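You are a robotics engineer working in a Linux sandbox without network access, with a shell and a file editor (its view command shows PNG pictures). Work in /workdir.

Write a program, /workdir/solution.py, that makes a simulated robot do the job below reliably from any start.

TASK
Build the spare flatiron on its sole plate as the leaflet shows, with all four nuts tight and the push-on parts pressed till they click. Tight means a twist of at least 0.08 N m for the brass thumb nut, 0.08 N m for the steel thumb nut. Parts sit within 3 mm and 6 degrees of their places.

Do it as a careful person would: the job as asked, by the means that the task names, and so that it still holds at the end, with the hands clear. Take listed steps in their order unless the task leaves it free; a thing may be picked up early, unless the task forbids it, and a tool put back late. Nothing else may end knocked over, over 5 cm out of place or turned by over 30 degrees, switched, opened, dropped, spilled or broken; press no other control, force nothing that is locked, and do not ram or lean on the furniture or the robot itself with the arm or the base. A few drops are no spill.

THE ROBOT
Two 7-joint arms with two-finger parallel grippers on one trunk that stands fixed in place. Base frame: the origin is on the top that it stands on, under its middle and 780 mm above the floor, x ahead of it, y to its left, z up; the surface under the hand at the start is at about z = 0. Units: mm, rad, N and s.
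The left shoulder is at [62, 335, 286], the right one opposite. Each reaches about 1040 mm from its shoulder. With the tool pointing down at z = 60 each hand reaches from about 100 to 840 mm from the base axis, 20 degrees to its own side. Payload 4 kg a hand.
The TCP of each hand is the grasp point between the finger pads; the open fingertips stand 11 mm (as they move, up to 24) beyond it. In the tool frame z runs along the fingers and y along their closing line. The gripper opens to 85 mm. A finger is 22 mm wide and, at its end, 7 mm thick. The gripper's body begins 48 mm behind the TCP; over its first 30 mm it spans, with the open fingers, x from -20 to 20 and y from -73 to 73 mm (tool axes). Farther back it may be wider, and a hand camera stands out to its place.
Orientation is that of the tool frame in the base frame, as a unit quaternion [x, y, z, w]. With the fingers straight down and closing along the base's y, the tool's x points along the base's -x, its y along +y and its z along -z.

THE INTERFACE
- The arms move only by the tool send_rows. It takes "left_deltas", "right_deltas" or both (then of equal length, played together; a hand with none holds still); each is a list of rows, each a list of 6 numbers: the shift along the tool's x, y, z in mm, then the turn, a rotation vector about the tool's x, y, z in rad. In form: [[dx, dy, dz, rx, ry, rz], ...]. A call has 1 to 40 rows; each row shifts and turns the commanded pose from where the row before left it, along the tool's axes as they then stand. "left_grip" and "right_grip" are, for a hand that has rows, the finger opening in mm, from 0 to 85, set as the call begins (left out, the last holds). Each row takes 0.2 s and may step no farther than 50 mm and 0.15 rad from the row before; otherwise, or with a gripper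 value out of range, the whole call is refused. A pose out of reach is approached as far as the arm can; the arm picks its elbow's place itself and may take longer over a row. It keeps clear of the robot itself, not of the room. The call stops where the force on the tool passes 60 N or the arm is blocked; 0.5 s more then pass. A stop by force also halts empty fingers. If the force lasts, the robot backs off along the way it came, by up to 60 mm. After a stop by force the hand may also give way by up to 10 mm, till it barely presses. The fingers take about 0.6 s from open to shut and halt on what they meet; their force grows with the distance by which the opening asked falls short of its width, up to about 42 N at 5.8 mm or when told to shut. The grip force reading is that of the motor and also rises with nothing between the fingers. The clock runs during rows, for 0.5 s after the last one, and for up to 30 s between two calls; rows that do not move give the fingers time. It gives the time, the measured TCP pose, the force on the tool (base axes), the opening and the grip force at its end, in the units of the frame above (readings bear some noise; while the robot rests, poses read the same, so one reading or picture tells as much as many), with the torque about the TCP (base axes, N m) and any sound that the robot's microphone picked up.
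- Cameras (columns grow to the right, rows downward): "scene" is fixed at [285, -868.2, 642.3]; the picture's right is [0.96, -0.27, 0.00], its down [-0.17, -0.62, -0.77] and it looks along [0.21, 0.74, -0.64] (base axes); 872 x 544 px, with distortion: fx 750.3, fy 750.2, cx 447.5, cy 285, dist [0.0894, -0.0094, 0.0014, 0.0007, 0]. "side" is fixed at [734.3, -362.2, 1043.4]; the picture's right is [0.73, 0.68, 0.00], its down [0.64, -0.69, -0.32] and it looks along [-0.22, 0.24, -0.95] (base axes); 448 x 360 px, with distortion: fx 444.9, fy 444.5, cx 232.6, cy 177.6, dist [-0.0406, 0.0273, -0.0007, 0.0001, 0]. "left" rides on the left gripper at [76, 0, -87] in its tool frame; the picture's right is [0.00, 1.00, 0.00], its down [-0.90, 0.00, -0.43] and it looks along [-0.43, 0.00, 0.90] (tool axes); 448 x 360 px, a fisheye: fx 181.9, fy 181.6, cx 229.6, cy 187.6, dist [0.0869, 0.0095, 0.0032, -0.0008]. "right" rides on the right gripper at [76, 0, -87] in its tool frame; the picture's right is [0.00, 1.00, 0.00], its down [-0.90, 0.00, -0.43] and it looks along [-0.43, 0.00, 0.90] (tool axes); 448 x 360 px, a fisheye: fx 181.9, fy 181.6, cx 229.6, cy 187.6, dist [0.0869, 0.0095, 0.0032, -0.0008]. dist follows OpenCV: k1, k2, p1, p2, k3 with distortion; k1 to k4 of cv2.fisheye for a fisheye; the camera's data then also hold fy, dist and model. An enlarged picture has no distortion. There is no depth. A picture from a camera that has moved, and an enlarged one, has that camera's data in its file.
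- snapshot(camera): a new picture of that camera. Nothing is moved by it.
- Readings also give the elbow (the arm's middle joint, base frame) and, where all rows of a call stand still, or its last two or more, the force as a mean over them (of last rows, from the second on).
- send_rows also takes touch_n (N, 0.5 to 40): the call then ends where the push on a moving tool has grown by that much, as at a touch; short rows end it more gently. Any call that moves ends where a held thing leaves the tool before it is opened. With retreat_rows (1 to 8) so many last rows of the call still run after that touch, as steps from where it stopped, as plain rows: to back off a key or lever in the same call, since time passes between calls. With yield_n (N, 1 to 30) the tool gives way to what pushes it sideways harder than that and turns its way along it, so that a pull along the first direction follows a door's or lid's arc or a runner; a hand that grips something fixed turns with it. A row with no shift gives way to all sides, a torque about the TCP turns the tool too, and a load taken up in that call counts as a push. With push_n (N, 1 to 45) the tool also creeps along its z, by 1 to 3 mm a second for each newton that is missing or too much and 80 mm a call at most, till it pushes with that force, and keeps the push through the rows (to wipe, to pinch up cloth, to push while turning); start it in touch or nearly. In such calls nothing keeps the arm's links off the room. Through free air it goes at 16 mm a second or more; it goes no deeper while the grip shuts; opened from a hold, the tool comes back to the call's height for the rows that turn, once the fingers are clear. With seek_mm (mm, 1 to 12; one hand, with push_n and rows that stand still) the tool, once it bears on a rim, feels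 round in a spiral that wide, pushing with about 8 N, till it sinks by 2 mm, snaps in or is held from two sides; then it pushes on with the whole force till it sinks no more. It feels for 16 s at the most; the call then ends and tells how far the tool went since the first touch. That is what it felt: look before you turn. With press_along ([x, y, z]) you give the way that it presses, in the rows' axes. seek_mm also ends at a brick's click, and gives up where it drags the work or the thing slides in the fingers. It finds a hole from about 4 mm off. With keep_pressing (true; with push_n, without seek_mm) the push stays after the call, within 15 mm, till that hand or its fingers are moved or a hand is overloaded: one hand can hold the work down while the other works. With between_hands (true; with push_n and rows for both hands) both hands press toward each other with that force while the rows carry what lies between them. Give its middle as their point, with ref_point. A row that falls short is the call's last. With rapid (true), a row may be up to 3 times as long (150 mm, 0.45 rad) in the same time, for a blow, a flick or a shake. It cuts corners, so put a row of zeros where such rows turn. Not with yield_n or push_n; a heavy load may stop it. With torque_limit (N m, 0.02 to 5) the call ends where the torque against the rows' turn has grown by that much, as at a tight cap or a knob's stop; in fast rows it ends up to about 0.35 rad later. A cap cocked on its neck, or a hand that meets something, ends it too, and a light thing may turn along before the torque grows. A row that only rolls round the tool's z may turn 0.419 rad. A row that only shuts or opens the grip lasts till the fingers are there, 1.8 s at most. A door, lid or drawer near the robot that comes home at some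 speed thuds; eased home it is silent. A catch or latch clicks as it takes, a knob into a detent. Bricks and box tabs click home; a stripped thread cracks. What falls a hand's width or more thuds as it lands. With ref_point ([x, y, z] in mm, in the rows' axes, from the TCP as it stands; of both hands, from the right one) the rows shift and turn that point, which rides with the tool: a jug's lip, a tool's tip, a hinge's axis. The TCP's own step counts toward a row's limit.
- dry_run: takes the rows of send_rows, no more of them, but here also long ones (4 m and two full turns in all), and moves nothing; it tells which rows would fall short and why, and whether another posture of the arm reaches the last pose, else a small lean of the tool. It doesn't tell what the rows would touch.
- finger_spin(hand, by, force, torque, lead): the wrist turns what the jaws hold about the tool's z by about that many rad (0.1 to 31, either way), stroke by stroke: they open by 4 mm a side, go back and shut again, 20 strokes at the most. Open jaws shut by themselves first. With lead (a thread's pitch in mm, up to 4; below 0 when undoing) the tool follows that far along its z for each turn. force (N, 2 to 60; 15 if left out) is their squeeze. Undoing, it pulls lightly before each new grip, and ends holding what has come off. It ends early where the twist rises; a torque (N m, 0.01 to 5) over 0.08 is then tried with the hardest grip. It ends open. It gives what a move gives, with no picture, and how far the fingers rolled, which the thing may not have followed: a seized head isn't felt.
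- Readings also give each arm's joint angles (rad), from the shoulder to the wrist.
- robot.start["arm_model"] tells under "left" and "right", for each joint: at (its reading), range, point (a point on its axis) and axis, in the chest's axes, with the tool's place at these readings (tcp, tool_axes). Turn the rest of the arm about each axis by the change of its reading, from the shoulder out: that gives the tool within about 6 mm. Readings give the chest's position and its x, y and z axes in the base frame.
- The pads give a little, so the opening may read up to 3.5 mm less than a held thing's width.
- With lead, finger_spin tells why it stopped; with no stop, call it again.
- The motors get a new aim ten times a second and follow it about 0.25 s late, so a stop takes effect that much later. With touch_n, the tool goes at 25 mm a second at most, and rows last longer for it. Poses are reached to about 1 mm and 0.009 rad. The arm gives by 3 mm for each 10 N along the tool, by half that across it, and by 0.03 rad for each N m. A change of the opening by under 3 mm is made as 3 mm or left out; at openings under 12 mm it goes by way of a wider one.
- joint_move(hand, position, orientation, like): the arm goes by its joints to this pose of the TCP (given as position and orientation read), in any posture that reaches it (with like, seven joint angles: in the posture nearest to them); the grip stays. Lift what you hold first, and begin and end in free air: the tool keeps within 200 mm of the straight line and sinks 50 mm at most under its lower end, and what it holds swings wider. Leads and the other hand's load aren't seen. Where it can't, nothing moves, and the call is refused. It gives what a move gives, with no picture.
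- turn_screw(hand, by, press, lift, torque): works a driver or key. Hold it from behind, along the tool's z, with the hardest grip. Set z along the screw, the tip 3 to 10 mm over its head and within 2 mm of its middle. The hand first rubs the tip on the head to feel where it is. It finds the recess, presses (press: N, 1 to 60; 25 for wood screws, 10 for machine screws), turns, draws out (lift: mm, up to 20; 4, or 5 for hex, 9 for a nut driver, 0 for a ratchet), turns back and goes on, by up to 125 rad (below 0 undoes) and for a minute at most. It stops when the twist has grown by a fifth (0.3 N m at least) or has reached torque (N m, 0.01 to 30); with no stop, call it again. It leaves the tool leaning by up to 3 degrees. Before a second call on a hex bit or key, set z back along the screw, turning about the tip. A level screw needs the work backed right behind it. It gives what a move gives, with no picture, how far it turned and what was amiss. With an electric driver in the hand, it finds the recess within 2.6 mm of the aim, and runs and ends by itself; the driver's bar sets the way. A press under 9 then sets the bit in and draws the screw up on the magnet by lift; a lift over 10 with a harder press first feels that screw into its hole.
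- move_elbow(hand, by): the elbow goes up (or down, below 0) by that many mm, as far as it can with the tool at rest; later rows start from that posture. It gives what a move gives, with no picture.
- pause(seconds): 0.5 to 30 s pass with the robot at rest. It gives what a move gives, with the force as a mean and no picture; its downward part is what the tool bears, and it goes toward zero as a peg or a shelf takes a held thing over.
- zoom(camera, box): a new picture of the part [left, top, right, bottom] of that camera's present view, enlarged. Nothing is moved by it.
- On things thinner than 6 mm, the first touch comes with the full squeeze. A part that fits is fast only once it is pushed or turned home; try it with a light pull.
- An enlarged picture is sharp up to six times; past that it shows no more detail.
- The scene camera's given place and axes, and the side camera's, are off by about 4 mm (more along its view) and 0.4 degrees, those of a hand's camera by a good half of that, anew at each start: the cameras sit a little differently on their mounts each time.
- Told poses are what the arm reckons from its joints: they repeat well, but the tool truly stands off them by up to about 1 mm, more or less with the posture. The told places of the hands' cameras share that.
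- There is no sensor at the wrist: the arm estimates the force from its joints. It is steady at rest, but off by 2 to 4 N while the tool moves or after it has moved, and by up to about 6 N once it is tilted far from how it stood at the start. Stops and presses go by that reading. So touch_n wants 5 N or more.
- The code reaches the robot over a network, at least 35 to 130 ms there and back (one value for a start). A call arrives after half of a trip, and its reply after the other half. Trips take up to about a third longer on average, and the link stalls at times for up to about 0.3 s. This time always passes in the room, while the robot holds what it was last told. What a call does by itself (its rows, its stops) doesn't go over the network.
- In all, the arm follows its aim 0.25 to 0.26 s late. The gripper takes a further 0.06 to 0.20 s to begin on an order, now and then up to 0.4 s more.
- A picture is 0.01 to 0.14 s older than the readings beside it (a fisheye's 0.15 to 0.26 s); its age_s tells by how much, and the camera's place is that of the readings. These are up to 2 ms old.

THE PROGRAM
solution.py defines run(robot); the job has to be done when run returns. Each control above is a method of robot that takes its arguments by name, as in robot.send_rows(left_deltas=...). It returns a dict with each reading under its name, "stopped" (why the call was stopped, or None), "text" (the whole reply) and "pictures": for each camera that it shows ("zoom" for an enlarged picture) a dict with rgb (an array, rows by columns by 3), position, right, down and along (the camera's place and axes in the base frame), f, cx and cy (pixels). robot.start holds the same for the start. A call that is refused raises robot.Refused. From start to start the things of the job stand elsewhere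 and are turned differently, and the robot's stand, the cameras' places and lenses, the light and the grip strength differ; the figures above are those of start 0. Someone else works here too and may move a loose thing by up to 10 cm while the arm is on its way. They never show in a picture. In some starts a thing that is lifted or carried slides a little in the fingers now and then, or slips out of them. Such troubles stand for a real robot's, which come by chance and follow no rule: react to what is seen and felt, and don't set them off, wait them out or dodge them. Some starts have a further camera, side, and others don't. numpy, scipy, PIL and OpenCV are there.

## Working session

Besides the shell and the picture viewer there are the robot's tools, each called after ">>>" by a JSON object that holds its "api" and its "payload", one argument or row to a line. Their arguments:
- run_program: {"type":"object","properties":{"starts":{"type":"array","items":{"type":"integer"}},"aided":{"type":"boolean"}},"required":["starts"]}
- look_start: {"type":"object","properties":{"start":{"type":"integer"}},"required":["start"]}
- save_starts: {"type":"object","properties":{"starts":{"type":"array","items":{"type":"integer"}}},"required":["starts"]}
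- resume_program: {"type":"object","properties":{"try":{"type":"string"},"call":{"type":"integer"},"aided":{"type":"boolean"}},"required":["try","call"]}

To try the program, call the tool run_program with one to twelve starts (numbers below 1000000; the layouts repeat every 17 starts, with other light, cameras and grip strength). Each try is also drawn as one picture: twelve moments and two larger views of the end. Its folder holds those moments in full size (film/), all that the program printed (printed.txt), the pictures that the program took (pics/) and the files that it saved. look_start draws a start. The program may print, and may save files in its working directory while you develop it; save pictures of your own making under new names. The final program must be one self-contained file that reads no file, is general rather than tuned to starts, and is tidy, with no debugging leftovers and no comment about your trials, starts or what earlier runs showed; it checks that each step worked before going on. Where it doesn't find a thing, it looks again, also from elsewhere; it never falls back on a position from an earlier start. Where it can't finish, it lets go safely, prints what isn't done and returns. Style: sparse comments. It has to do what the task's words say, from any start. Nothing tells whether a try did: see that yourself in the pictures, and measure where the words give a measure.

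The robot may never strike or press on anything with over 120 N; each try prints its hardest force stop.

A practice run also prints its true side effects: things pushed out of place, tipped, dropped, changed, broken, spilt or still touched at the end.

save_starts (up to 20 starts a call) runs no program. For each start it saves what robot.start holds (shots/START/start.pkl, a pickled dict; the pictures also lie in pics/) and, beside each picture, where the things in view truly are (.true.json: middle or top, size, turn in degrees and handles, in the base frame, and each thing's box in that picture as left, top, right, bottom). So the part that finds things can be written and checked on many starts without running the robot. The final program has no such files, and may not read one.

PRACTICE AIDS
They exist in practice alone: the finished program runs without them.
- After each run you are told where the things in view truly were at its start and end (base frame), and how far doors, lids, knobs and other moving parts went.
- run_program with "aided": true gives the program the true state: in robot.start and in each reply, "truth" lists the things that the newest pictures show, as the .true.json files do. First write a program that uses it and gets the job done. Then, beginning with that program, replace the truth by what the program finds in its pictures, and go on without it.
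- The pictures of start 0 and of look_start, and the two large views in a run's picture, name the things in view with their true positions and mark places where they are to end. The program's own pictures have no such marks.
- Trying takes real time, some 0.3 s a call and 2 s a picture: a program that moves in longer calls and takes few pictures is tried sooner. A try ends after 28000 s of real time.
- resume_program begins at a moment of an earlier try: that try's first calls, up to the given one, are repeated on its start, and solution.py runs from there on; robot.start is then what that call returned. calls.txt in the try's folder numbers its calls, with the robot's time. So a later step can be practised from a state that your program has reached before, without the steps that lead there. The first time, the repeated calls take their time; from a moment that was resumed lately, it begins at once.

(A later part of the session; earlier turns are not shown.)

```bash
cd /workdir; cat src/a_geom.py src/b_parts.py
```

```text
"""Builds the flatiron on its sole plate, in the leaflet's order. Units: mm, rad, N."""
from collections import Counter
from functools import lru_cache

import cv2
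import numpy as np
from scipy.spatial import ConvexHull
from scipy.spatial.transform import Rotation

X, Y, Z = np.eye(3)
rad = np.radians


def unit(v):
    v = np.asarray(v, float)
    return v / np.maximum(np.linalg.norm(v, axis=-1, keepdims=True), 1e-12)


def turn(axis, angle=1.0):
    return cv2.Rodrigues(np.asarray(axis, float) * angle)[0]


def rotvec(R):
    return Rotation.from_matrix(R).as_rotvec()


def angle(a, b):
    return np.arccos(np.clip(np.dot(unit(a), unit(b)), -1, 1))


def pose(R=None, p=(0, 0, 0)):
    T = np.eye(4)
    T[:3, 3] = p
    if R is not None:
        T[:3, :3] = R
    return T


def shift(x, y, z):
    return pose(None, (x, y, z))


def inv(T):
    return pose(T[:3, :3].T, -T[:3, :3].T @ T[:3, 3])


def carry(T, points):
    return np.asarray(points, float) @ T[:3, :3].T + T[:3, 3]


def moved(T, d=(0, 0, 0), w=(0, 0, 0)):
    """T shifted by d and turned by w about its own origin, both in base axes."""
    return pose(turn(w) @ T[:3, :3], T[:3, 3] + d)


def swing(a, b):
    """The smallest rotation that takes direction a to direction b."""
    axis = np.cross(unit(a), unit(b))
    if np.linalg.norm(axis) < 1e-9:
        axis = np.cross(a, X if abs(unit(a)[0]) < 0.9 else Y)
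    return turn(unit(axis), angle(a, b))


def downward(yaw):
    c, s = np.cos(yaw), np.sin(yaw)
    return np.array([[c, s, 0], [s, -c, 0], [0, 0, -1.0]])


def heading(v):
    return np.arctan2(v[1], v[0])


def wrap(a):
    return (a + np.pi) % (2 * np.pi) - np.pi


def apart(A, B):
    """Distance and angle between two poses."""
    return np.linalg.norm(A[:3, 3] - B[:3, 3]), np.linalg.norm(rotvec(A[:3, :3].T @ B[:3, :3]))


def carry_all(poses, points):
    return np.einsum('nij,mj->nmi', poses[:, :3, :3], points) + poses[:, None, :3, 3]


def thinned(items, most):
    return items[np.linspace(0, len(items) - 1, min(most, len(items))).round().astype(int)]


def well_spread(points, count):
    """Indices of so many of the points, far from one another."""
    chosen, gaps = [0], np.inf
    while len(chosen) < count:
        gaps = np.minimum(gaps, np.linalg.norm(points - points[chosen[-1]], axis=1))
        chosen.append(gaps.argmax())
    return chosen


def circle(r, n=32):
    a = np.arange(n) * 2 * np.pi / n
    return r * np.c_[np.cos(a), np.sin(a)]


def oblong(hx, hy, r, n=3):
    points = []
    for k, (sx, sy) in enumerate(((1, 1), (-1, 1), (-1, -1), (1, -1))):
        a = (k + np.linspace(0, 1, n + 1)) * np.pi / 2
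        points.append(np.c_[sx * (hx - r) + r * np.cos(a), sy * (hy - r) + r * np.sin(a)])
    return np.vstack(points)


def mirrored(half):
    half = np.array(half, float)
    return np.vstack([half[::-1], half * [1, -1]])


def ring(outline, z):
    return np.c_[outline, np.full(len(outline), float(z))]


class Shape:
    """A body made of convex lofts: its edges, hulls and skin points (a mirror's have no colour)."""

    def __init__(self, step=1.0):
        self.step = step
        self.edges = np.zeros((0, 14))
        self.skin = np.zeros((0, 6))
        self.colours = np.zeros(0, 'U8')
        self.corners = np.zeros((0, 3))
        self.hulls, self.ends = [], []

    def _edge(self, a, b, n1, n2, crease):
        rows = []
        for a, b, n1, n2, crease in zip(a, b, n1, n2, crease):
            length = np.linalg.norm(b - a)
            k = max(1, int(round(length / self.step)))
            rest = np.r_[unit(b - a), n1, n2, crease, length / k]
            rows.append(np.c_[a + np.outer((np.arange(k) + 0.5) / k, b - a), np.tile(rest, (k, 1))])
        self.edges = np.vstack([self.edges] + rows)

    def _paint(self, points, normals, colour):
        self.skin = np.vstack([self.skin, np.c_[points, np.broadcast_to(normals, points.shape)]])
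        self.colours = np.r_[self.colours, [colour] * len(points)]

    def loft(self, rings, colour='', at=np.eye(4), lines=(), sharp=50):
        r = carry(at, np.array(rings))
        after = np.roll(r, -1, 1)
        sides = unit(np.cross(after[1:] - r[:-1], r[1:] - after[:-1]))
        up = np.broadcast_to(at[:3, 2], r[:1].shape)
        faces = np.concatenate([-up, sides, up])
        limit = np.cos(rad(sharp))
        for k in range(len(r)):
            crease = (np.sum(faces[k] * faces[k + 1], 1) < limit) | (k in lines)
            self._edge(r[k], after[k], faces[k], faces[k + 1], crease)
        for k, n in enumerate(sides):
            before = np.roll(n, 1, 0)
            self._edge(r[k], r[k + 1], before, n, np.sum(before * n, 1) < limit)
            height = np.linalg.norm(r[k + 1] - r[k], axis=1).mean()
            for j in range(len(n)):
                width = np.linalg.norm(after[k, j] - r[k, j])
                for s in self._spread(width):
                    t = self._spread(height)[:, None]
                    low, high = (r[i, j] + s * (after[i, j] - r[i, j]) for i in (k, k + 1))
                    self._paint(low + t * (high - low), n[j], colour)
        for k, normal in ((0, -at[:3, 2]), (-1, at[:3, 2])):
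            middle = r[k].mean(0)
            rim = np.vstack([a + np.outer(self._spread(np.linalg.norm(b - a)), b - a)
                             for a, b in zip(r[k], after[k])])
            for s in (0.55, 0.8):
                self._paint(middle + s * (rim - middle), normal, colour)
        points = r.reshape(-1, 3)
        self.corners = np.vstack([self.corners, points])
        self.ends.append(len(self.corners))
        self.hulls.append(np.unique(ConvexHull(points).equations.round(4), axis=0))
        return self

    def _spread(self, length):
        k = max(1, int(round(length / (2.5 * self.step))))
        return (np.arange(k) + 0.5) / k

    def lathe(self, profile, colour='', at=np.eye(4), lines=(), n=32):
        return self.loft([ring(circle(r, n), z) for r, z in profile], colour, at, lines)

    def prism(self, outline, z0, z1, colour='', at=np.eye(4)):
        return self.loft([ring(outline, z0), ring(outline, z1)], colour, at)

    def mark(self, outline, z, x=0.0, y=0.0, side=1):
        """A line on a level face, such as the rim of a hole."""
        a = ring(np.asarray(outline) + [x, y], z)
        n = np.tile(Z * side, (len(a), 1))
        self._edge(a, np.roll(a, -1, 0), n, n, np.ones(len(a)))
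        return self

    def blocks(self, points, eye, margin=-0.25):
        """Which points this body hides from the eye (all in its own frame)."""
        hidden = np.zeros(len(points), bool)
        for hull in self.hulls:
            near = points @ hull[:, :3].T + hull[:, 3] - margin
            far = hull[:, :3] @ eye + hull[:, 3] - margin
            with np.errstate(divide='ignore', invalid='ignore'):
                t = near / (near - far)
            enter = np.where(near > 0, np.where(far < 0, t, 2), 0).max(1)
            leave = np.where((near <= 0) & (far > 0), t, 1).min(1)
            hidden |= enter < leave
        return hidden

    def distance(self, points):
        return np.min([(points @ hull[:, :3].T + hull[:, 3]).max(1) for hull in self.hulls], 0)

    @property
    def bounds(self):
        return self.corners.min(0), self.corners.max(0)

    def contour(self, eye):
        """Indices of the edges that show from the eye."""
        e = self.edges
        ray = eye - e[:, :3]
        front1, front2 = np.sum(ray * e[:, 6:9], 1) > 0, np.sum(ray * e[:, 9:12], 1) > 0
        k = np.flatnonzero((front1 != front2) | (front1 & (e[:, 12] > 0)))
        return k[~self.blocks(e[k, :3], eye)]


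# The iron's frame: origin on top of the sole at its thick post, x toward the tip.
SOLE_LINE = mirrored([(-95.3, 39.6), (-91.6, 43.3), (-30, 43.5), (-15, 43.0), (0, 41.7), (15, 39.25), (30, 35.6),
                      (45, 31.0), (60, 25.35), (75, 18.35), (90, 9.9), (103.4, 1.5)])
PLATE_LINE = mirrored([(-66, 24), (-62, 28), (-30, 28), (-15, 27.7), (0, 26.45), (15, 24.1), (30, 20.75),
                       (45, 16.4), (67, 8.1)])
DECK_LINE = mirrored([(-91.7, 24.8), (-87.6, 28.9), (-30, 28.95), (-15, 28.75), (0, 27.8), (15, 26.05), (30, 23.5),
                      (45, 20.2), (60, 16.1), (75.8, 10.85)])
SKIRT_LINE = mirrored([(-95, 39), (-91, 43), (-30, 43), (-15, 42.6), (0, 41.3), (15, 38.8), (35, 33.8), (55, 27),
                       (78, 16.5), (102, 1.5)])
PLATE_HOLES = [(56, 0, 3.2), (-56, 0, 3.2), (18, 0, 3.2), (0, 0, 4.2), (-30, 19, 3.7), (-30, -19, 3.7)]
STUDS = [(56, 0, 2.3, 59.6), (-56, 0, 2.3, 59.6), (-30, 19, 2.45, 21.5), (-30, -19, 2.45, 21.5), (0, 0, 2.95, 25),
         (18, 0, 2.0, 26), (-78.5, 13, 1.9, 10), (-78.5, -13, 1.9, 10)]
BOARD_HALF, SOLE_PLACE = np.array([370, 160]), shift(0, 35, 7)
SOLE_THICKNESS, BOARD_THICKNESS, THREAD = 7, 9, 1.0


def with_pin(shape, x, y, r, z0, z1, colour):
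    return shape.lathe([(r, z0), (r, z1 - 0.55 * r), (0.62 * r, z1)], colour, shift(x, y, 0), n=16)


def with_holes(shape, z, holes, underneath=()):
    for x, y, r in holes:
        shape.mark(circle(r, 24), z, x, y)
    for x, y, r in underneath:
        shape.mark(circle(r, 24), 0, x, y, -1)
    return shape


def drum(r, h, colour, top=0.0, bottom=0.0, bevel=0.35):
    shape = Shape(0.7).lathe([(r - bevel, 0), (r, bevel), (r, h - bevel), (r - bevel, h)], colour, lines=(1, 2))
    if top:
        shape.mark(circle(top, 24), h)
    if bottom:
        shape.mark(circle(bottom, 24), 0, side=-1)
    return shape


def make_nut(r, h, colour):
    shape = Shape(0.7).lathe([(r - 0.6, 0), (r + 0.1, 0.7), (r + 0.1, h - 0.7), (r - 0.6, h)], colour, lines=(0, 3))
    return shape.mark(circle(2.82, 24), h).mark(circle(3.85, 24), 0, side=-1)


def make_sole():
    shape = Shape(1.2).prism(SOLE_LINE, -SOLE_THICKNESS, 0, 'metal')
    for x, y, r, h in STUDS:
        with_pin(shape, x, y, r, 0, h, 'metal')
    return shape


def make_fittings():
    """The jig, the rests and the pegs, in the board's frame."""
    blocks = [(6, 29.4, 5, -102.3, 35, 0)]
    blocks += [(27, 6.1, 5, -57.15, 35 + side * 50.4, 0) for side in (1, -1)]
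    blocks += [(18, 6.3, 5, 69.45, 35 + side * 28.56, -side * rad(24)) for side in (1, -1)]
    blocks += [(5, 15, 7, x + d, y, 0) for x, y in ((-257.5, 110), (-257.5, 25), (253, 0)) for d in (39.5, -39.5)]
    shape = Shape(2)
    for hx, hy, height, x, y, yaw in blocks:
        shape.prism(oblong(hx, hy, 0.5, 1), 0, height, 'brown', pose(turn(Z, yaw), (x, y, 0)))
    for x, r, height in ((-319, 1.7, 6), (115.5, 2.5, 9)):
        shape.lathe([(r, 0), (r, height)], 'wood', shift(x, -110, 0), n=8)
    return shape


def make_cover():
    top = DECK_LINE * [0.996, 0.985]
    shape = Shape(1.2).loft([ring(SKIRT_LINE, 0), ring(SKIRT_LINE, 3), ring(top, 34)])
    return with_holes(shape.prism(top, 34, 40, 'metal'), 40, [(56, 0, 3.8), (-56, 0, 3.8), (0, 0, 7.8)])


def make_thermostat():
    shape = Shape(0.7).prism(oblong(19, 9, 2) + [8, 0], 0, 8, 'blue').lathe([(6, 8), (6, 11)], 'brass')
    for side in (1, -1):
        shape.prism(oblong(8.2, 1.75, 0.05, 1) + [17.8, side * 5.77], 8, 8.5, 'brass')
    return with_holes(with_pin(shape, 0, 0, 2.2, 11, 18, 'brass'), 8, [(18, 0, 2.65)], [(0, 0, 3.6), (18, 0, 2.65)])


def make_block():
    shape = with_pin(Shape(0.7).prism(oblong(7.9, 21, 1.8), 0, 12.4, 'brown'), 0, 0, 1.9, 12.4, 19, 'brass')
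    holes = [(0, 13, 2.63), (0, -13, 2.63)]
    return with_holes(shape, 12.4, holes, holes)


def make_bulb():
    dome = [(5.95 * np.cos(a), 11.2 + 5.6 * np.sin(a)) for a in np.linspace(0, 1.4, 5)]
    shape = Shape(0.7).lathe([(5.3, 0), (5.85, 0.6), (5.85, 7)]).lathe([(5.95, 7)] + dome, 'white')
    return shape.mark(circle(2.3, 24), 0, side=-1)


def make_handle():
    a = np.linspace(0, np.pi / 2, 4)
    section = [*zip(1 - np.sin(a), 50.3 - 6.3 * np.cos(a)), *zip(1 - np.cos(a), 57.6 + 6.3 * np.sin(a))]
    shape = Shape(1.2).loft([ring(oblong(73.7 - 6.3 * i, 12.1 - 6.3 * i, 6.5 - 6.3 * i), z) for i, z in section], 'red')
    for x in (56, -56):
        shape.lathe([(13.2, 0), (13.2, 13), (10.9, 29), (9.9, 34)], 'red', shift(x, 0, 0))
        shape.lathe([(9.9, 24), (10.9, 29), (11.7, 46), (9.7, 50)], 'red', shift(x, 0, 0))
        shape.mark(circle(9, 24), 0, x, side=-1)
    shape.lathe([(9, 61), (9, 64.8)], 'black', shift(-58, 0, 0)).lathe([(10.45, 61), (10.45, 65)], 'red', shift(54, 0, 0))
    shape.lathe([(6.1, 63.5), (6.1, 68)], 'brass', shift(54, 0, 0))
    return with_pin(with_pin(shape, -58, 0, 2.85, 63, 75.8, 'black'), 54, 0, 1.95, 66, 74, 'brass')


class Hold:
    """A way to pinch a part: the closing line (None: any across its axis) and the patch that the pads meet."""

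    def __init__(self, line, width, low, high):
        self.line, self.width = line, width
        spans = [np.linspace(a, b, max(1, int(round(b - a)) + 1)) for a, b in zip(low, high)]
        self.patch = np.stack(np.meshgrid(*spans), -1).reshape(-1, 3)
        self.middle = self.patch.mean(0)


def round_holds(r, z0, z1, length=0):
    holds = [Hold(None, 2 * r, (0, 0, z0), (0, 0, z1))]
    if length:
        holds.append(Hold(Z, length, (-0.6 * r, -0.6 * r, length / 2), (0.6 * r, 0.6 * r, length / 2)))
    return holds


class Kind:
    """fit: 'loose', 'push' or 'screw'. turns: how many ways round it goes on (0: any).

    socket: the radius of the rim that tells the underside, where both ends have the same outline.
    """

    def __init__(self, name, shape, holds, fit='loose', turns=0, socket=0.0):
        self.name, self.shape, self.holds = name, shape, holds
        self.fit, self.turns, self.socket = fit, turns, socket
        low, high = shape.bounds
        self.middle, self.size = (low + high) / 2, high - low
        self.radius = np.linalg.norm(shape.corners - self.middle, axis=1).max()
        self.large = self.radius > 40
        points = np.vstack([shape.corners, shape.skin[:, :3]])
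        self.balls = np.c_[points, np.zeros(len(points))][well_spread(points, 120 if self.large else 40)]


SOLE = Kind('sole plate', make_sole(), [], turns=1)
BOARD = Kind('board', Shape(4).prism(oblong(*BOARD_HALF, 0.1, 1), -BOARD_THICKNESS, 0, 'wood'), [], turns=2)
JIG = Kind('fittings', make_fittings(), [], turns=1)
ELEMENT = Kind('heating element', with_holes(Shape(1.2).prism(PLATE_LINE, 0, 4, 'beige'), 4, PLATE_HOLES),
               [Hold(Y, 56, (-33, 0, 0), (-13, 0, 4))], turns=1)
PLATE = Kind('pressure plate', with_holes(Shape(1.2).prism(PLATE_LINE, 0, 7, 'black'), 7, PLATE_HOLES),
             [Hold(Y, 56, (-33, 0, 0), (-13, 0, 7))], turns=1)
BRASS = Kind('brass nut', make_nut(8, 10, 'brass'), round_holds(8, 0.5, 9.5, 10), 'screw', socket=3.85)
STEEL = Kind('steel nut', make_nut(8.5, 12, 'metal'), round_holds(8.5, 0.5, 11.5, 12), 'screw', socket=3.85)
SPACER = Kind('spacer', drum(7.1, 8, 'white', 3.55, 3.55), round_holds(7, 0.5, 7.5, 8))
THERMOSTAT = Kind('thermostat', make_thermostat(),
                  [Hold(Y, 18, (-3, 0, 0), (17, 0, 8)), Hold(X, 38, (8, -7, 0), (8, 7, 8))], turns=1)
SPINDLE = Kind('spindle', with_pin(drum(6, 23, 'yellow'), 0, 0, 2.8, 23, 30, 'metal'),
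               round_holds(6, 0.5, 22.5), 'push')
BLOCK = Kind('terminal block', make_block(),
             [Hold(Y, 42, (-6, 0, 0), (6, 0, 12)), Hold(X, 16, (0, -10, 0), (0, 10, 12))], turns=2)
FUSE = Kind('fuse', drum(6, 13.6, 'green', bottom=2.6).lathe([(4.4, 12), (4.4, 14)]),
            round_holds(6, 0.5, 13.5, 14), 'push', socket=2.6)
COVER = Kind('cover', make_cover(), [Hold(Y, 58, (-33, 0, 34), (-13, 0, 40))], turns=1)
DECK = Kind('deck', with_holes(Shape(1.2).prism(DECK_LINE, 0, 9, 'red'), 9, [(56, 0, 3.45), (-56, 0, 3.45), (0, 0, 7.1)]),
            [Hold(Y, 58, (-33, 0, 0), (-13, 0, 9))], turns=1)
KNOB = Kind('knob', drum(17.9, 12, 'black'), round_holds(18, 0.5, 11.5, 12), 'push', socket=3.6)
HANDLE = Kind('handle', make_handle(),
              [Hold(Y, 24, (-10, 0, 49), (10, 0, 59)), Hold(Z, 20, (-10, -7, 54), (10, 7, 54)),
               Hold(X, 26.4, (56, 0, 0), (56, 0, 14)), Hold(X, 26.4, (-56, 0, 0), (-56, 0, 14))], 'push', turns=1)
BULB = Kind('bulb', make_bulb(), round_holds(6, 0.5, 11), 'push')
SLEEVE = Kind('cord sleeve', drum(8, 14, 'grey', bottom=4.6).lathe([(7.55, 14), (5.8, 37.7)], 'grey'),
              round_holds(8, 0.5, 14), 'push')
CAP = Kind('lamp cap', drum(9.45, 24.2, 'orange', bottom=7.6), round_holds(9.5, 0.5, 23.5, 24), 'push', socket=7.6)


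class Step:
    """A part, the earlier step whose part takes it (None: the sole), and its seat and pin tops in that one's frame."""

    def __init__(self, kind, host, seat, pins):
        self.kind, self.host, self.seat, self.pins = kind, host, shift(*seat), np.array(pins, float)
        self.rise = self.pins[:, 2].max() - seat[2]


LONG_STUDS = [(56, 0, 59.6), (-56, 0, 59.6)]
LEAFLET = {
    'element': Step(ELEMENT, None, (0, 0, 0), LONG_STUDS),
    'plate': Step(PLATE, None, (0, 0, 4), LONG_STUDS),
    'left brass nut': Step(BRASS, None, (-30, 19, 11), [(-30, 19, 21.5)]),
    'right brass nut': Step(BRASS, None, (-30, -19, 11), [(-30, -19, 21.5)]),
    'spacer': Step(SPACER, None, (0, 0, 11), [(0, 0, 25)]),
    'thermostat': Step(THERMOSTAT, None, (0, 0, 19), [(0, 0, 25), (18, 0, 26)]),
    'spindle': Step(SPINDLE, 'thermostat', (0, 0, 11), [(0, 0, 18)]),
    'block': Step(BLOCK, None, (-78.5, 0, 0), [(-78.5, 13, 10), (-78.5, -13, 10)]),
    'fuse': Step(FUSE, 'block', (0, 0, 12.4), [(0, 0, 19)]),
    'cover': Step(COVER, None, (0, 0, 0), LONG_STUDS),
    'deck': Step(DECK, None, (0, 0, 40), LONG_STUDS),
    'front steel nut': Step(STEEL, None, (56, 0, 49), [(56, 0, 59.6)]),
    'rear steel nut': Step(STEEL, None, (-56, 0, 49), [(-56, 0, 59.6)]),
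    'knob': Step(KNOB, 'spindle', (0, 0, 23), [(0, 0, 30)]),
    'handle': Step(HANDLE, 'deck', (0, 0, 9), [(56, 0, 21), (-56, 0, 21)]),
    'bulb': Step(BULB, 'handle', (54, 0, 68), [(54, 0, 74)]),
    'sleeve': Step(SLEEVE, 'handle', (-58, 0, 64.8), [(-58, 0, 75.8)]),
    'cap': Step(CAP, 'bulb', (0, 0, -3), [(0, 0, 16.8)]),
}


class Body:
    """A thing in the room; score is how well pictures bore it out, sure whether they were taken from close by."""

    def __init__(self, kind, T, score=1.0):
        self.kind, self.shape, self.pose = kind, kind.shape, T
        self.score, self.sure = score, False

    @property
    def middle(self):
        return carry(self.pose, self.kind.middle)

    @property
    def tilt(self):
        return angle(self.pose[:3, 2], Z)
```

```bash
cd /workdir; cat src/c_view.py src/d_arm.py
```

```text
class View:
    """A picture with its camera's pose and the bodies that may hide things in it."""

    def __init__(self, picture, camera, screens=()):
        self.rgb = picture['rgb']
        self.f, self.cx, self.cy = picture['f'], picture['cx'], picture['cy']
        self.fy, self.dist = picture.get('fy', self.f), picture.get('dist')
        self.fisheye = picture.get('model') == 'fisheye'
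        self.camera, self.screens = camera, list(screens)
        self.cache = {}

    @property
    def eye(self):
        return self.camera[:3, 3]

    def project(self, points):
        q = (np.asarray(points, float) - self.eye) @ self.camera[:3, :3]
        if self.fisheye:
            r = np.maximum(np.hypot(q[..., 0], q[..., 1]), 1e-9)
            a = np.arctan2(r, q[..., 2])
            k = a * np.polyval(np.r_[self.dist[::-1], 1], a * a) / r
        else:
            k = 1 / np.maximum(q[..., 2], 1e-3)
            if self.dist is not None:
                r2 = np.minimum((q[..., 0] ** 2 + q[..., 1] ** 2) * k * k, 2)
                k = k * (1 + self.dist[0] * r2 + self.dist[1] * r2 * r2)
        return np.stack([self.cx + self.f * k * q[..., 0], self.cy + self.fy * k * q[..., 1]], -1)

    def inside(self, uv, border=3):
        h, w = self.rgb.shape[:2]
        return ((uv[..., 0] > border) & (uv[..., 0] < w - 1 - border)
                & (uv[..., 1] > border) & (uv[..., 1] < h - 1 - border))

    def shows(self, points, screens=()):
        seen = self.inside(self.project(points))
        for shape, T, margin in self.screens + list(screens):
            back = inv(T)
            local, eye = carry(back, points[seen]), carry(back, self.eye)
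            low, high = shape.bounds
            rays = local - eye
            t = np.clip(rays @ ((low + high) / 2 - eye) / np.sum(rays * rays, 1), 0, 1)
            near = np.linalg.norm(eye + t[:, None] * rays - (low + high) / 2, axis=1) < np.linalg.norm(high - low) / 2 + 2
            if near.any():
                seen[np.flatnonzero(seen)[near]] = ~shape.blocks(local[near], eye, margin)
        return seen

    def grain(self, point):
        """Millimetres per pixel at the point."""
        ray = point - self.eye
        slant = 1 if self.fisheye else max(unit(ray) @ self.camera[:3, 2], 0.3) ** 1.5
        return np.linalg.norm(ray) * slant / self.f

    @staticmethod
    def pick(image, uv):
        flat = np.clip(uv.reshape(-1, 2), -9, 9000).astype(np.float32)
        n = len(flat)
        flat = np.resize(flat, (n // 512 + 1, 512, 2))
        out = cv2.remap(image, flat, None, cv2.INTER_LINEAR, borderMode=cv2.BORDER_REPLICATE)
        return out.reshape(-1, image.shape[2])[:n].reshape(uv.shape[:-1] + (-1,))

    def tensor(self, blur):
        """Colour gradients as (xx - yy, 2 xy, xx + yy), per blur length."""
        blur = float(2 ** (np.round(2 * np.log2(np.clip(blur, 1, 8))) / 2))
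        if blur not in self.cache:
            tone = cv2.GaussianBlur(self.rgb.astype(np.float32), (0, 0), blur)
            tone = cv2.transform(np.log(tone + 40), OPPONENT)
            gx, gy = (cv2.Sobel(tone, -1, a, b, scale=(blur + 0.5) / 8) for a, b in ((1, 0), (0, 1)))
            xx, yy, xy = (cv2.transform(g, np.ones((1, 3))) for g in (gx * gx, gy * gy, gx * gy))
            self.cache[blur] = cv2.merge([xx - yy, 2 * xy, xx + yy])
        return self.cache[blur]

    def across(self, points, tangents):
        """Directions across edges: in space, and as doubled angles in the picture."""
        normals = unit(np.cross(tangents, points - self.eye))
        t = unit(self.project(points + 0.1 * tangents) - self.project(points))
        return normals, np.c_[t[:, 1] ** 2 - t[:, 0] ** 2, -2 * t[:, 0] * t[:, 1]]

    def feel(self, points, tangents, reach):
        """For each edge point: its normal, the way to the best edge along it, and its strength."""
        normals, double = self.across(points, tangents)
        grain = self.grain(points.mean(0))
        blur = max(1.0, reach / grain / 9)
        step = blur * grain * 0.7
        k = int(np.ceil(reach / step)) + 1
        s = np.arange(-k, k + 1) * step
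        t = self.pick(self.tensor(blur), self.project(points[:, None] + s[:, None] * normals[:, None]))
        aligned = np.sum(t[..., :2] * double[:, None], -1)
        g = np.sqrt(np.maximum(aligned + t[..., 2], 0))
        strength = (np.maximum(aligned, 0) / (t[..., 2] + FAINT ** 2))[:, 1:-1]
        strength = strength * ((g[:, 1:-1] >= g[:, :-2]) & (g[:, 1:-1] > g[:, 2:]))
        merit = strength * np.exp(-(s[1:-1] / reach) ** 2) * (g[:, 1:-1] + 1e-6) ** 0.25
        i, j = np.arange(len(points)), merit.argmax(1)
        a, b, c = g[i, j], g[i, j + 1], g[i, j + 2]
        fine = np.clip((a - c) / np.minimum(a - 2 * b + c, -1e-9) / 2, -0.5, 0.5)
        return normals, s[j + 1] + fine * step, strength[i, j]


def told_camera(picture):
    return pose(np.array([picture[k] for k in ('right', 'down', 'along')]).T, picture['position'])


OPPONENT = np.array([[0.33, 0.34, 0.33], [1.0, -1.0, 0.0], [0.45, 0.45, -0.9]], np.float32)
FAINT = 0.02


def visible_edges(shape, T, view, screens=(), most=400):
    k = shape.contour(carry(inv(T), view.eye))
    k = thinned(k[view.shows(carry(T, shape.edges[k, :3]), screens)], most)
    e = shape.edges[k]
    return carry(T, e[:, :3]), e[:, 3:6] @ T[:3, :3].T, k


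def edge_gaps(shape, T, views, reach, screens):
    """Visible edge points, their normals, the gaps to the pictures' edges, and weights."""
    rows = [np.zeros((0, 9))]
    for view in views:
        points, tangents, k = visible_edges(shape, T, view, screens)
        if len(points) > 3:
            grain = view.grain(points.mean(0))
            span = max(reach, 2.5 * grain)
            normals, gaps, strength = view.feel(points, tangents, span)
            weight = strength * np.maximum(0, 1 - (gaps / span / 1.2) ** 2) ** 2
            rows.append(np.c_[points, normals, gaps, weight, shape.edges[k, 13] / (0.15 ** 2 + grain ** 2) / 4])
    rows = np.vstack(rows)
    return rows[:, :3], rows[:, 3:6], rows[:, 6], rows[:, 7], rows[:, 8]


def fit(shape, T, views, reaches, spread, axes=np.eye(3), screens=(), pivot=None, start=None):
    """The pose near T at which the shape's edges meet the pictures'; spread is T's doubt in shift and turn."""
    pivot = np.mean(shape.bounds, 0) if pivot is None else pivot
    prior, now = 1 / np.square(spread), T if start is None else start
    for reach in reaches:
        points, normals, gaps, weight, worth = edge_gaps(shape, now, views, reach, screens)
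        centre = carry(now, pivot)
        J = np.c_[normals @ axes, np.cross(points - centre, normals) @ axes]
        gone = np.r_[(centre - carry(T, pivot)) @ axes, rotvec(now[:3, :3] @ T[:3, :3].T) @ axes]
        d = np.zeros(6)
        for _ in range(4):
            w = weight * worth / (1 + ((gaps - J @ d) / (reach / 3)) ** 2) / max(1, reach)
            d = np.linalg.solve(J.T @ (J * w[:, None]) + np.diag(prior), J.T @ (w * gaps) - prior * gone)
        R = turn(axes @ d[3:]) @ now[:3, :3]
        now = pose(R, centre + axes @ d[:3] - R @ pivot)
    return now


def support(shape, T, views, screens=(), reach=0.5):
    """The share of the shape's visible edges that the pictures bear out."""
    _, _, _, weight, worth = edge_gaps(shape, T, views, reach, screens)
    return float(weight @ worth / worth.sum()) if len(weight) > 10 else 0.0


PITCH = np.arctan2(0.4307, 0.9025)
MOUNT = pose(np.array([Y, [-np.cos(PITCH), 0, -np.sin(PITCH)], [-np.sin(PITCH), 0, np.cos(PITCH)]]).T, (75.7, 0, -86.8))
PAD_HALF, PAD_THICK, PAD_LENGTH = 11.0, 6.6, 37.5
SWIVELS = rad(np.arange(-60, 61, 15))


class Trouble(Exception):
    """Something went wrong that a fresh look and another try may mend."""


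class Hopeless(Exception):
    """The job cannot go on."""


def tip(width):
    """How far the fingertips stand beyond the TCP at this opening."""
    return 11 + np.sqrt(57.27 ** 2 - (width / 2 - 5.78) ** 2) - np.sqrt(57.27 ** 2 - 36.72 ** 2)


@lru_cache(None)
def pads(width):
    """The pads' edges, as the hand's camera sees them."""
    a, r, half = np.linspace(0, np.pi / 2, 5), 4.7, 10.92
    corner = np.c_[half - r + r * np.cos(a), r * np.sin(a) - r]
    outline = np.vstack([[[-half, -PAD_LENGTH], [half, -PAD_LENGTH]], corner, corner[::-1] * [-1, 1]])
    at, inner = pose(turn(X, np.pi / 2), (0, 0, tip(width))), width / 2 + 0.15
    shape = Shape(0.7).prism(outline, -inner - 6.55, -inner, at=at).prism(outline, inner, inner + 6.55, at=at)
    y, z = np.abs(shape.edges[:, 1]), shape.edges[:, 2] - tip(width)
    shape.edges = shape.edges[(z > -30) & ((y < inner + 6.4) | (z > -7))]
    return shape


@lru_cache(None)
def finger_screen(width):
    shape, end = Shape(50), tip(width)
    for side in (1, -1):
        shape.prism(oblong(11, 3.3, 0.1, 1) + [0, side * (width / 2 + 3.3)], end - 38, end)
        shape.prism(oblong(7.5, 4, 0.1, 1) + [0, side * (width / 2 + 10)], end - 38, end - 6)
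        shape.prism(oblong(17, 16, 0.1, 1) + [0, side * (width / 2 + 16)], -80, end - 37)
    return shape.prism(oblong(20, 35, 0.1, 1), -85, -47)


@lru_cache(None)
def gripper_balls(width, shut):
    """Balls (x, y, z, r) that fill the hand at an opening, with the fingers as long as they get at `shut`."""
    h, end = width / 2, tip(width)
    balls = [(x, h + y, tip(shut) - z, 0) for x in np.linspace(-PAD_HALF, PAD_HALF, 5) for y in (0, PAD_THICK)
             for z in (0, 5, 11, 19, 28, 37)]
    balls += [(x, h + 11, end - z, 2.7) for x in (-5, 0, 5) for z in (8.5, 16, 24, 32)]
    heel, pivot = np.array([h + 25.7, end - 51]), np.array([30.6, -83.1])
    knuckle = pivot + 0.556 * turn(Z, rad(-56))[:2, :2] @ (heel - pivot)
    toe, root = np.array([h + 7.8, end - 44.7]), np.array([12.7, -76.6])
    for side in (1, -1):
        balls += [(side * 7, *(heel + t * (knuckle - heel)), 7) for t in (0, 0.33, 0.66, 1)]
        balls += [(side * x, *(toe + t * (root - toe)), 6.5) for t, x in ((0, 8.5), (0.2, 9), (0.4, 13), (0.7, 13))]
        balls += [(side * 4, *(toe + heel) / 2, 7)]
    balls += [(0, 18, -60, 12), (0, 22, -85, 20), (62, 25, -150, 28)]
    balls += [(x, -y, z, r) for x, y, z, r in balls]
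    balls += [(0, 0, -60, 12), (-44, 0, -94, 19), (-44, 0, -108, 19), (81, 0, -98, 22), (0, 0, -130, 42)]
    return np.array(balls + [(0, 0, z, 46) for z in range(-170, -320, -35)])


def zyz(R, bend):
    """Angles about z, y and z that make up R; bend picks the sign of the middle one."""
    return (np.arctan2(bend * R[..., 1, 2], bend * R[..., 0, 2]), bend * np.arccos(np.clip(R[..., 2, 2], -1, 1)),
            np.arctan2(bend * R[..., 2, 1], -bend * R[..., 2, 0]))


class Rig:
    """The robot's calls and its latest readings."""

    def __init__(self, robot):
        self.robot, self.now, self.clicks = robot, robot.start, 0
        self.arms = [Arm(self, side) for side in ('right', 'left')]

    def call(self, name, **args):
        reply = getattr(self.robot, name)(**args)
        trace(name, args, reply)  #dev
        if 'left_position' in reply:
            self.now = reply
        self.clicks += any(word in str(reply.get('heard')) for word in ('snap', 'click'))
        return reply


class Arm:
    def __init__(self, rig, side):
        self.rig, self.side = rig, side
        start, model = rig.now, rig.now['arm_model'][side]
        joints = np.array(model['point'])
        self.chest = np.array(start['chest axes']).T
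        self.shoulder = start['chest position'] + self.chest @ [*joints[0, :2], joints[1, 2]]
        links = np.diff([*joints[1::2], model['tcp']], axis=0)
        self.upper, self.fore, self.hand = np.linalg.norm(links, axis=1)
        self.senses = np.ones(7)
        self.senses[::2] = np.sign(np.sum(np.array(model['axis'])[::2] * [Z, *links], 1))
        self.limits = np.array(model['range'])
        self.aim, self.mount, self.lens = self.pose, MOUNT, start['pictures'][side]

    def reading(self, name):
        return np.array(self.rig.now[f'{self.side}_{name}'])

    @property
    def pose(self):
        return pose(Rotation.from_quat(self.reading('orientation')).as_matrix(), self.reading('position'))

    @property
    def width(self):
        return float(self.reading('width'))

    def solve(self, poses, swivels=SWIVELS):
        """For each pose, swivel and wrist bend: joint angles, their room to the limits, and the elbow and wrist."""
        R = (self.chest.T @ poses[:, :3, :3])[:, None]
        wrist = ((poses[:, :3, 3] - self.shoulder) @ self.chest)[:, None] - self.hand * R[..., 2]
        d = np.linalg.norm(wrist, axis=-1, keepdims=True)
        line = wrist / d
        across = unit(np.cross(Z, line))
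        along = np.minimum((self.upper ** 2 - self.fore ** 2 + d * d) / (2 * d), self.upper - 0.01)
        s = np.asarray(swivels)[..., None]
        elbow = along * line + np.sqrt(self.upper ** 2 - along ** 2) * (np.cos(s) * np.cross(line, across) + np.sin(s) * across)
        u, f = unit(elbow), unit(wrist - elbow)
        n = unit(np.cross(u, f))
        upper, fore = (np.stack([np.cross(n, v), n, v], -1) for v in (u, f))
        a1, a2, a3 = zyz(upper, np.where(upper[..., 2, 0] < 0, 1, -1))
        a4 = np.arccos(np.clip(np.sum(u * f, -1), -1, 1))
        rest = np.swapaxes(fore, -1, -2) @ R @ turn(Z, np.pi)
        q = np.concatenate([np.stack([a1, a2, a3, a4, a5, a6, a7], -1) * self.senses
                            for a5, a6, a7 in (zyz(rest, 1), zyz(rest, -1))], 1)
        room = np.minimum(q - self.limits[:, 0], self.limits[:, 1] - q).min(-1)
        room = np.minimum(room, np.tile(a4, 2) - 0.2)
        room = np.where(d[..., 0] < self.upper + self.fore, room, -1)
        elbow, wrist = (np.tile(np.broadcast_to(v, u.shape), (1, 2, 1)) @ self.chest.T + self.shoulder for v in (elbow, wrist))
        return q, room, elbow, wrist

    def rows(self, poses, step):
        rows, A = [], self.aim
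        for B in poses:
            w, d = rotvec(A[:3, :3].T @ B[:3, :3]), B[:3, 3] - A[:3, 3]
            n = max(1, int(np.ceil(max(np.linalg.norm(d) / step, np.linalg.norm(w) / 0.145) - 1e-6)))
            rows += [[*map(float, d @ A[:3, :3] @ turn(w * i / n) / n), *map(float, w / n)] for i in range(n)]
            A = B
        return rows

    def can_follow(self, poses):
        """Whether the arm, as it stands, can go along these poses."""
        rows, A = [], self.aim
        for B in thinned(np.array(poses), 14):
            rows.append([*map(float, (B[:3, 3] - A[:3, 3]) @ A[:3, :3]), *map(float, rotvec(A[:3, :3].T @ B[:3, :3]))])
            A = B
        return 'short' not in self.rig.call('dry_run', **{f'{self.side}_deltas': rows})['text']

    def move(self, *poses, grip=None, step=45.0, still=0, loaded=False, **options):
        rows = self.rows(poses, step) + [[0.0] * 6] * still
        if grip is not None:
            options[f'{self.side}_grip'] = float(np.clip(grip, 0, 85))
        pieces = int(np.ceil(len(rows) / 40))
        for k in range(pieces):
            piece = rows[k * len(rows) // pieces:(k + 1) * len(rows) // pieces]
            reply = self.rig.call('send_rows', **{f'{self.side}_deltas': piece}, **options)
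            if reply['stopped']:
                break
        self.aim = poses[-1] if poses else self.aim
        if reply['stopped'] or not loaded:
            self.follow(reply['stopped'] or 'push_n' in options)
        return reply

    def follow(self, lost=False):
        """Keep the reckoning of the commanded pose in step with the readings."""
        now = self.pose
        distance, twist = apart(self.aim, now)
        share = 1 if lost or distance > 2 or twist > 0.03 else 0.3
        self.aim = moved(self.aim, share * (now - self.aim)[:3, 3], share * rotvec(now[:3, :3] @ self.aim[:3, :3].T))

    def grip(self, width):
        return self.move(grip=width, still=1)

    def press(self, forces):
        """Pushes down with each force in turn, steering the side load to nothing, till something clicks."""
        rest, zero = self.aim, self.reading('contact_force')
        load, give, clicks = np.zeros(3), 0.33, self.rig.clicks
        slant = -0.14 * unit((rest[:3, 3] - self.shoulder) * [1, 1, 0]) - Z
        for force in forces:
            depth = np.clip((force - load[2]) * give, 0, 8)
            reply = self.move(moved(self.aim, depth * slant + load * [0.12, 0.12, 0]), step=1.5, still=2, loaded=True)
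            load = self.reading('contact_force') - zero
            say('  press', force, load, (self.aim - rest)[:3, 3], (self.pose - rest)[:3, 3], self.width)  #dev
            if self.rig.clicks > clicks or reply['stopped'] or self.pose[2, 3] < rest[2, 3] - 12:
                break
            if load[2] > 8:
                give = np.clip((self.aim - self.pose)[2, 3] / -load[2], 0.15, 0.55)
        self.move(pose(rest[:3, :3], np.r_[rest[:2, 3], self.pose[2, 3]]), step=4, still=1)

    def roll(self, start, by, rate, grip):
        """From the start pose, turns the hand about its own axis once the fingers have moved; gives how far."""
        n = int(np.ceil(abs(by) / rate))
        rows = [[0.0] * 6] + self.rows([start], 5) + [[0.0] * 5 + [float(by / n)]] * n
        reply = self.rig.call('send_rows', **{f'{self.side}_deltas': rows, f'{self.side}_grip': float(grip)})
        self.aim = start @ pose(turn(Z, by))
        self.follow(reply['stopped'])
        if reply['stopped']:
            raise Trouble(reply['stopped'])
        return by + wrap(rotvec(start[:3, :3].T @ self.pose[:3, :3])[2] - by)

    def raise_elbow(self, height):
        sag = height - self.reading('elbow')[2]
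        if sag > 30:
            self.rig.call('move_elbow', hand=self.side, by=float(sag))
            self.follow()

    def swing_to(self, T, like):
        try:
            self.rig.call('joint_move', hand=self.side, position=[*map(float, T[:3, 3])], like=[*map(float, like)],
                          orientation=[*map(float, Rotation.from_matrix(T[:3, :3]).as_quat())])
        except self.rig.robot.Refused:
            return False
        self.aim = T
        self.follow()
        return apart(T, self.pose)[0] < 10

    def look(self, point, radius):
        """An enlarged picture of what lies round the point, or None if it is out of view."""
        lens = View(self.lens, self.pose @ self.mount)
        middle, half = lens.project(point), max(radius / lens.grain(point), 16)
        if not lens.inside(middle, 8) or angle(point - lens.eye, lens.camera[:3, 2]) > 1.05:
            return None
        box = np.clip(np.r_[middle - half, middle + half], 0, np.tile(lens.rgb.shape[1::-1], 2))
        picture = self.rig.call('zoom', camera=self.side, box=[int(round(b)) for b in box])['pictures']['zoom']
        tool = pose(Rotation.from_matrix((told_camera(picture) @ inv(MOUNT))[:3, :3]).as_matrix(), self.reading('position'))
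        view = View(picture, tool @ self.mount, [(finger_screen(round(self.width)), tool, 0.6)])
        view.tool, view.subject = tool, point
        view.width, view.side = self.width, self.side  #dev
        return view

    def calibrate(self):
        """Finds where the camera sits on the hand, from pictures of the fingers."""
        shots = []
        for width in (85, 55, 25):
            self.move(grip=width, still=5)
            for side in (1, -1):
                view = self.look(carry(self.pose, [0, side * (width / 2 + 3), tip(width) - 12]), 24)
                view.screens = []
                shots.append((view, pads(width)))
        gone = np.zeros(6)
        for reach in (4, 3, 2.5, 2, 1.5, 1, 0.7, 0.5, 0.4, 0.3):
            mount = moved(MOUNT, gone[:3], gone[3:])
            found = []
            for view, shape in shots:
                view.camera = mount
                found.append(edge_gaps(shape, np.eye(4), [view], reach, ()))
            points, normals, gaps, weight, worth = map(np.concatenate, zip(*found))
            J = -np.c_[normals, np.cross(points - mount[:3, 3], normals)]
            prior, d = 1 / np.r_[[5.0] * 3, [0.004 if reach < 1.2 else 1e-4] * 3] ** 2, np.zeros(6)
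            for _ in range(4):
                w = weight * worth / (1 + ((gaps - J @ d) / (reach / 3)) ** 2)
                d = np.linalg.solve(J.T @ (J * w[:, None]) + np.diag(prior), J.T @ (w * gaps) - prior * gone)
            gone += d
        self.mount = moved(MOUNT, gone[:3], gone[3:])
        say('calibration', self.side, gone[:3], np.degrees(gone[3:]), weight.mean())  #dev
        return weight.mean() > 0.3
```

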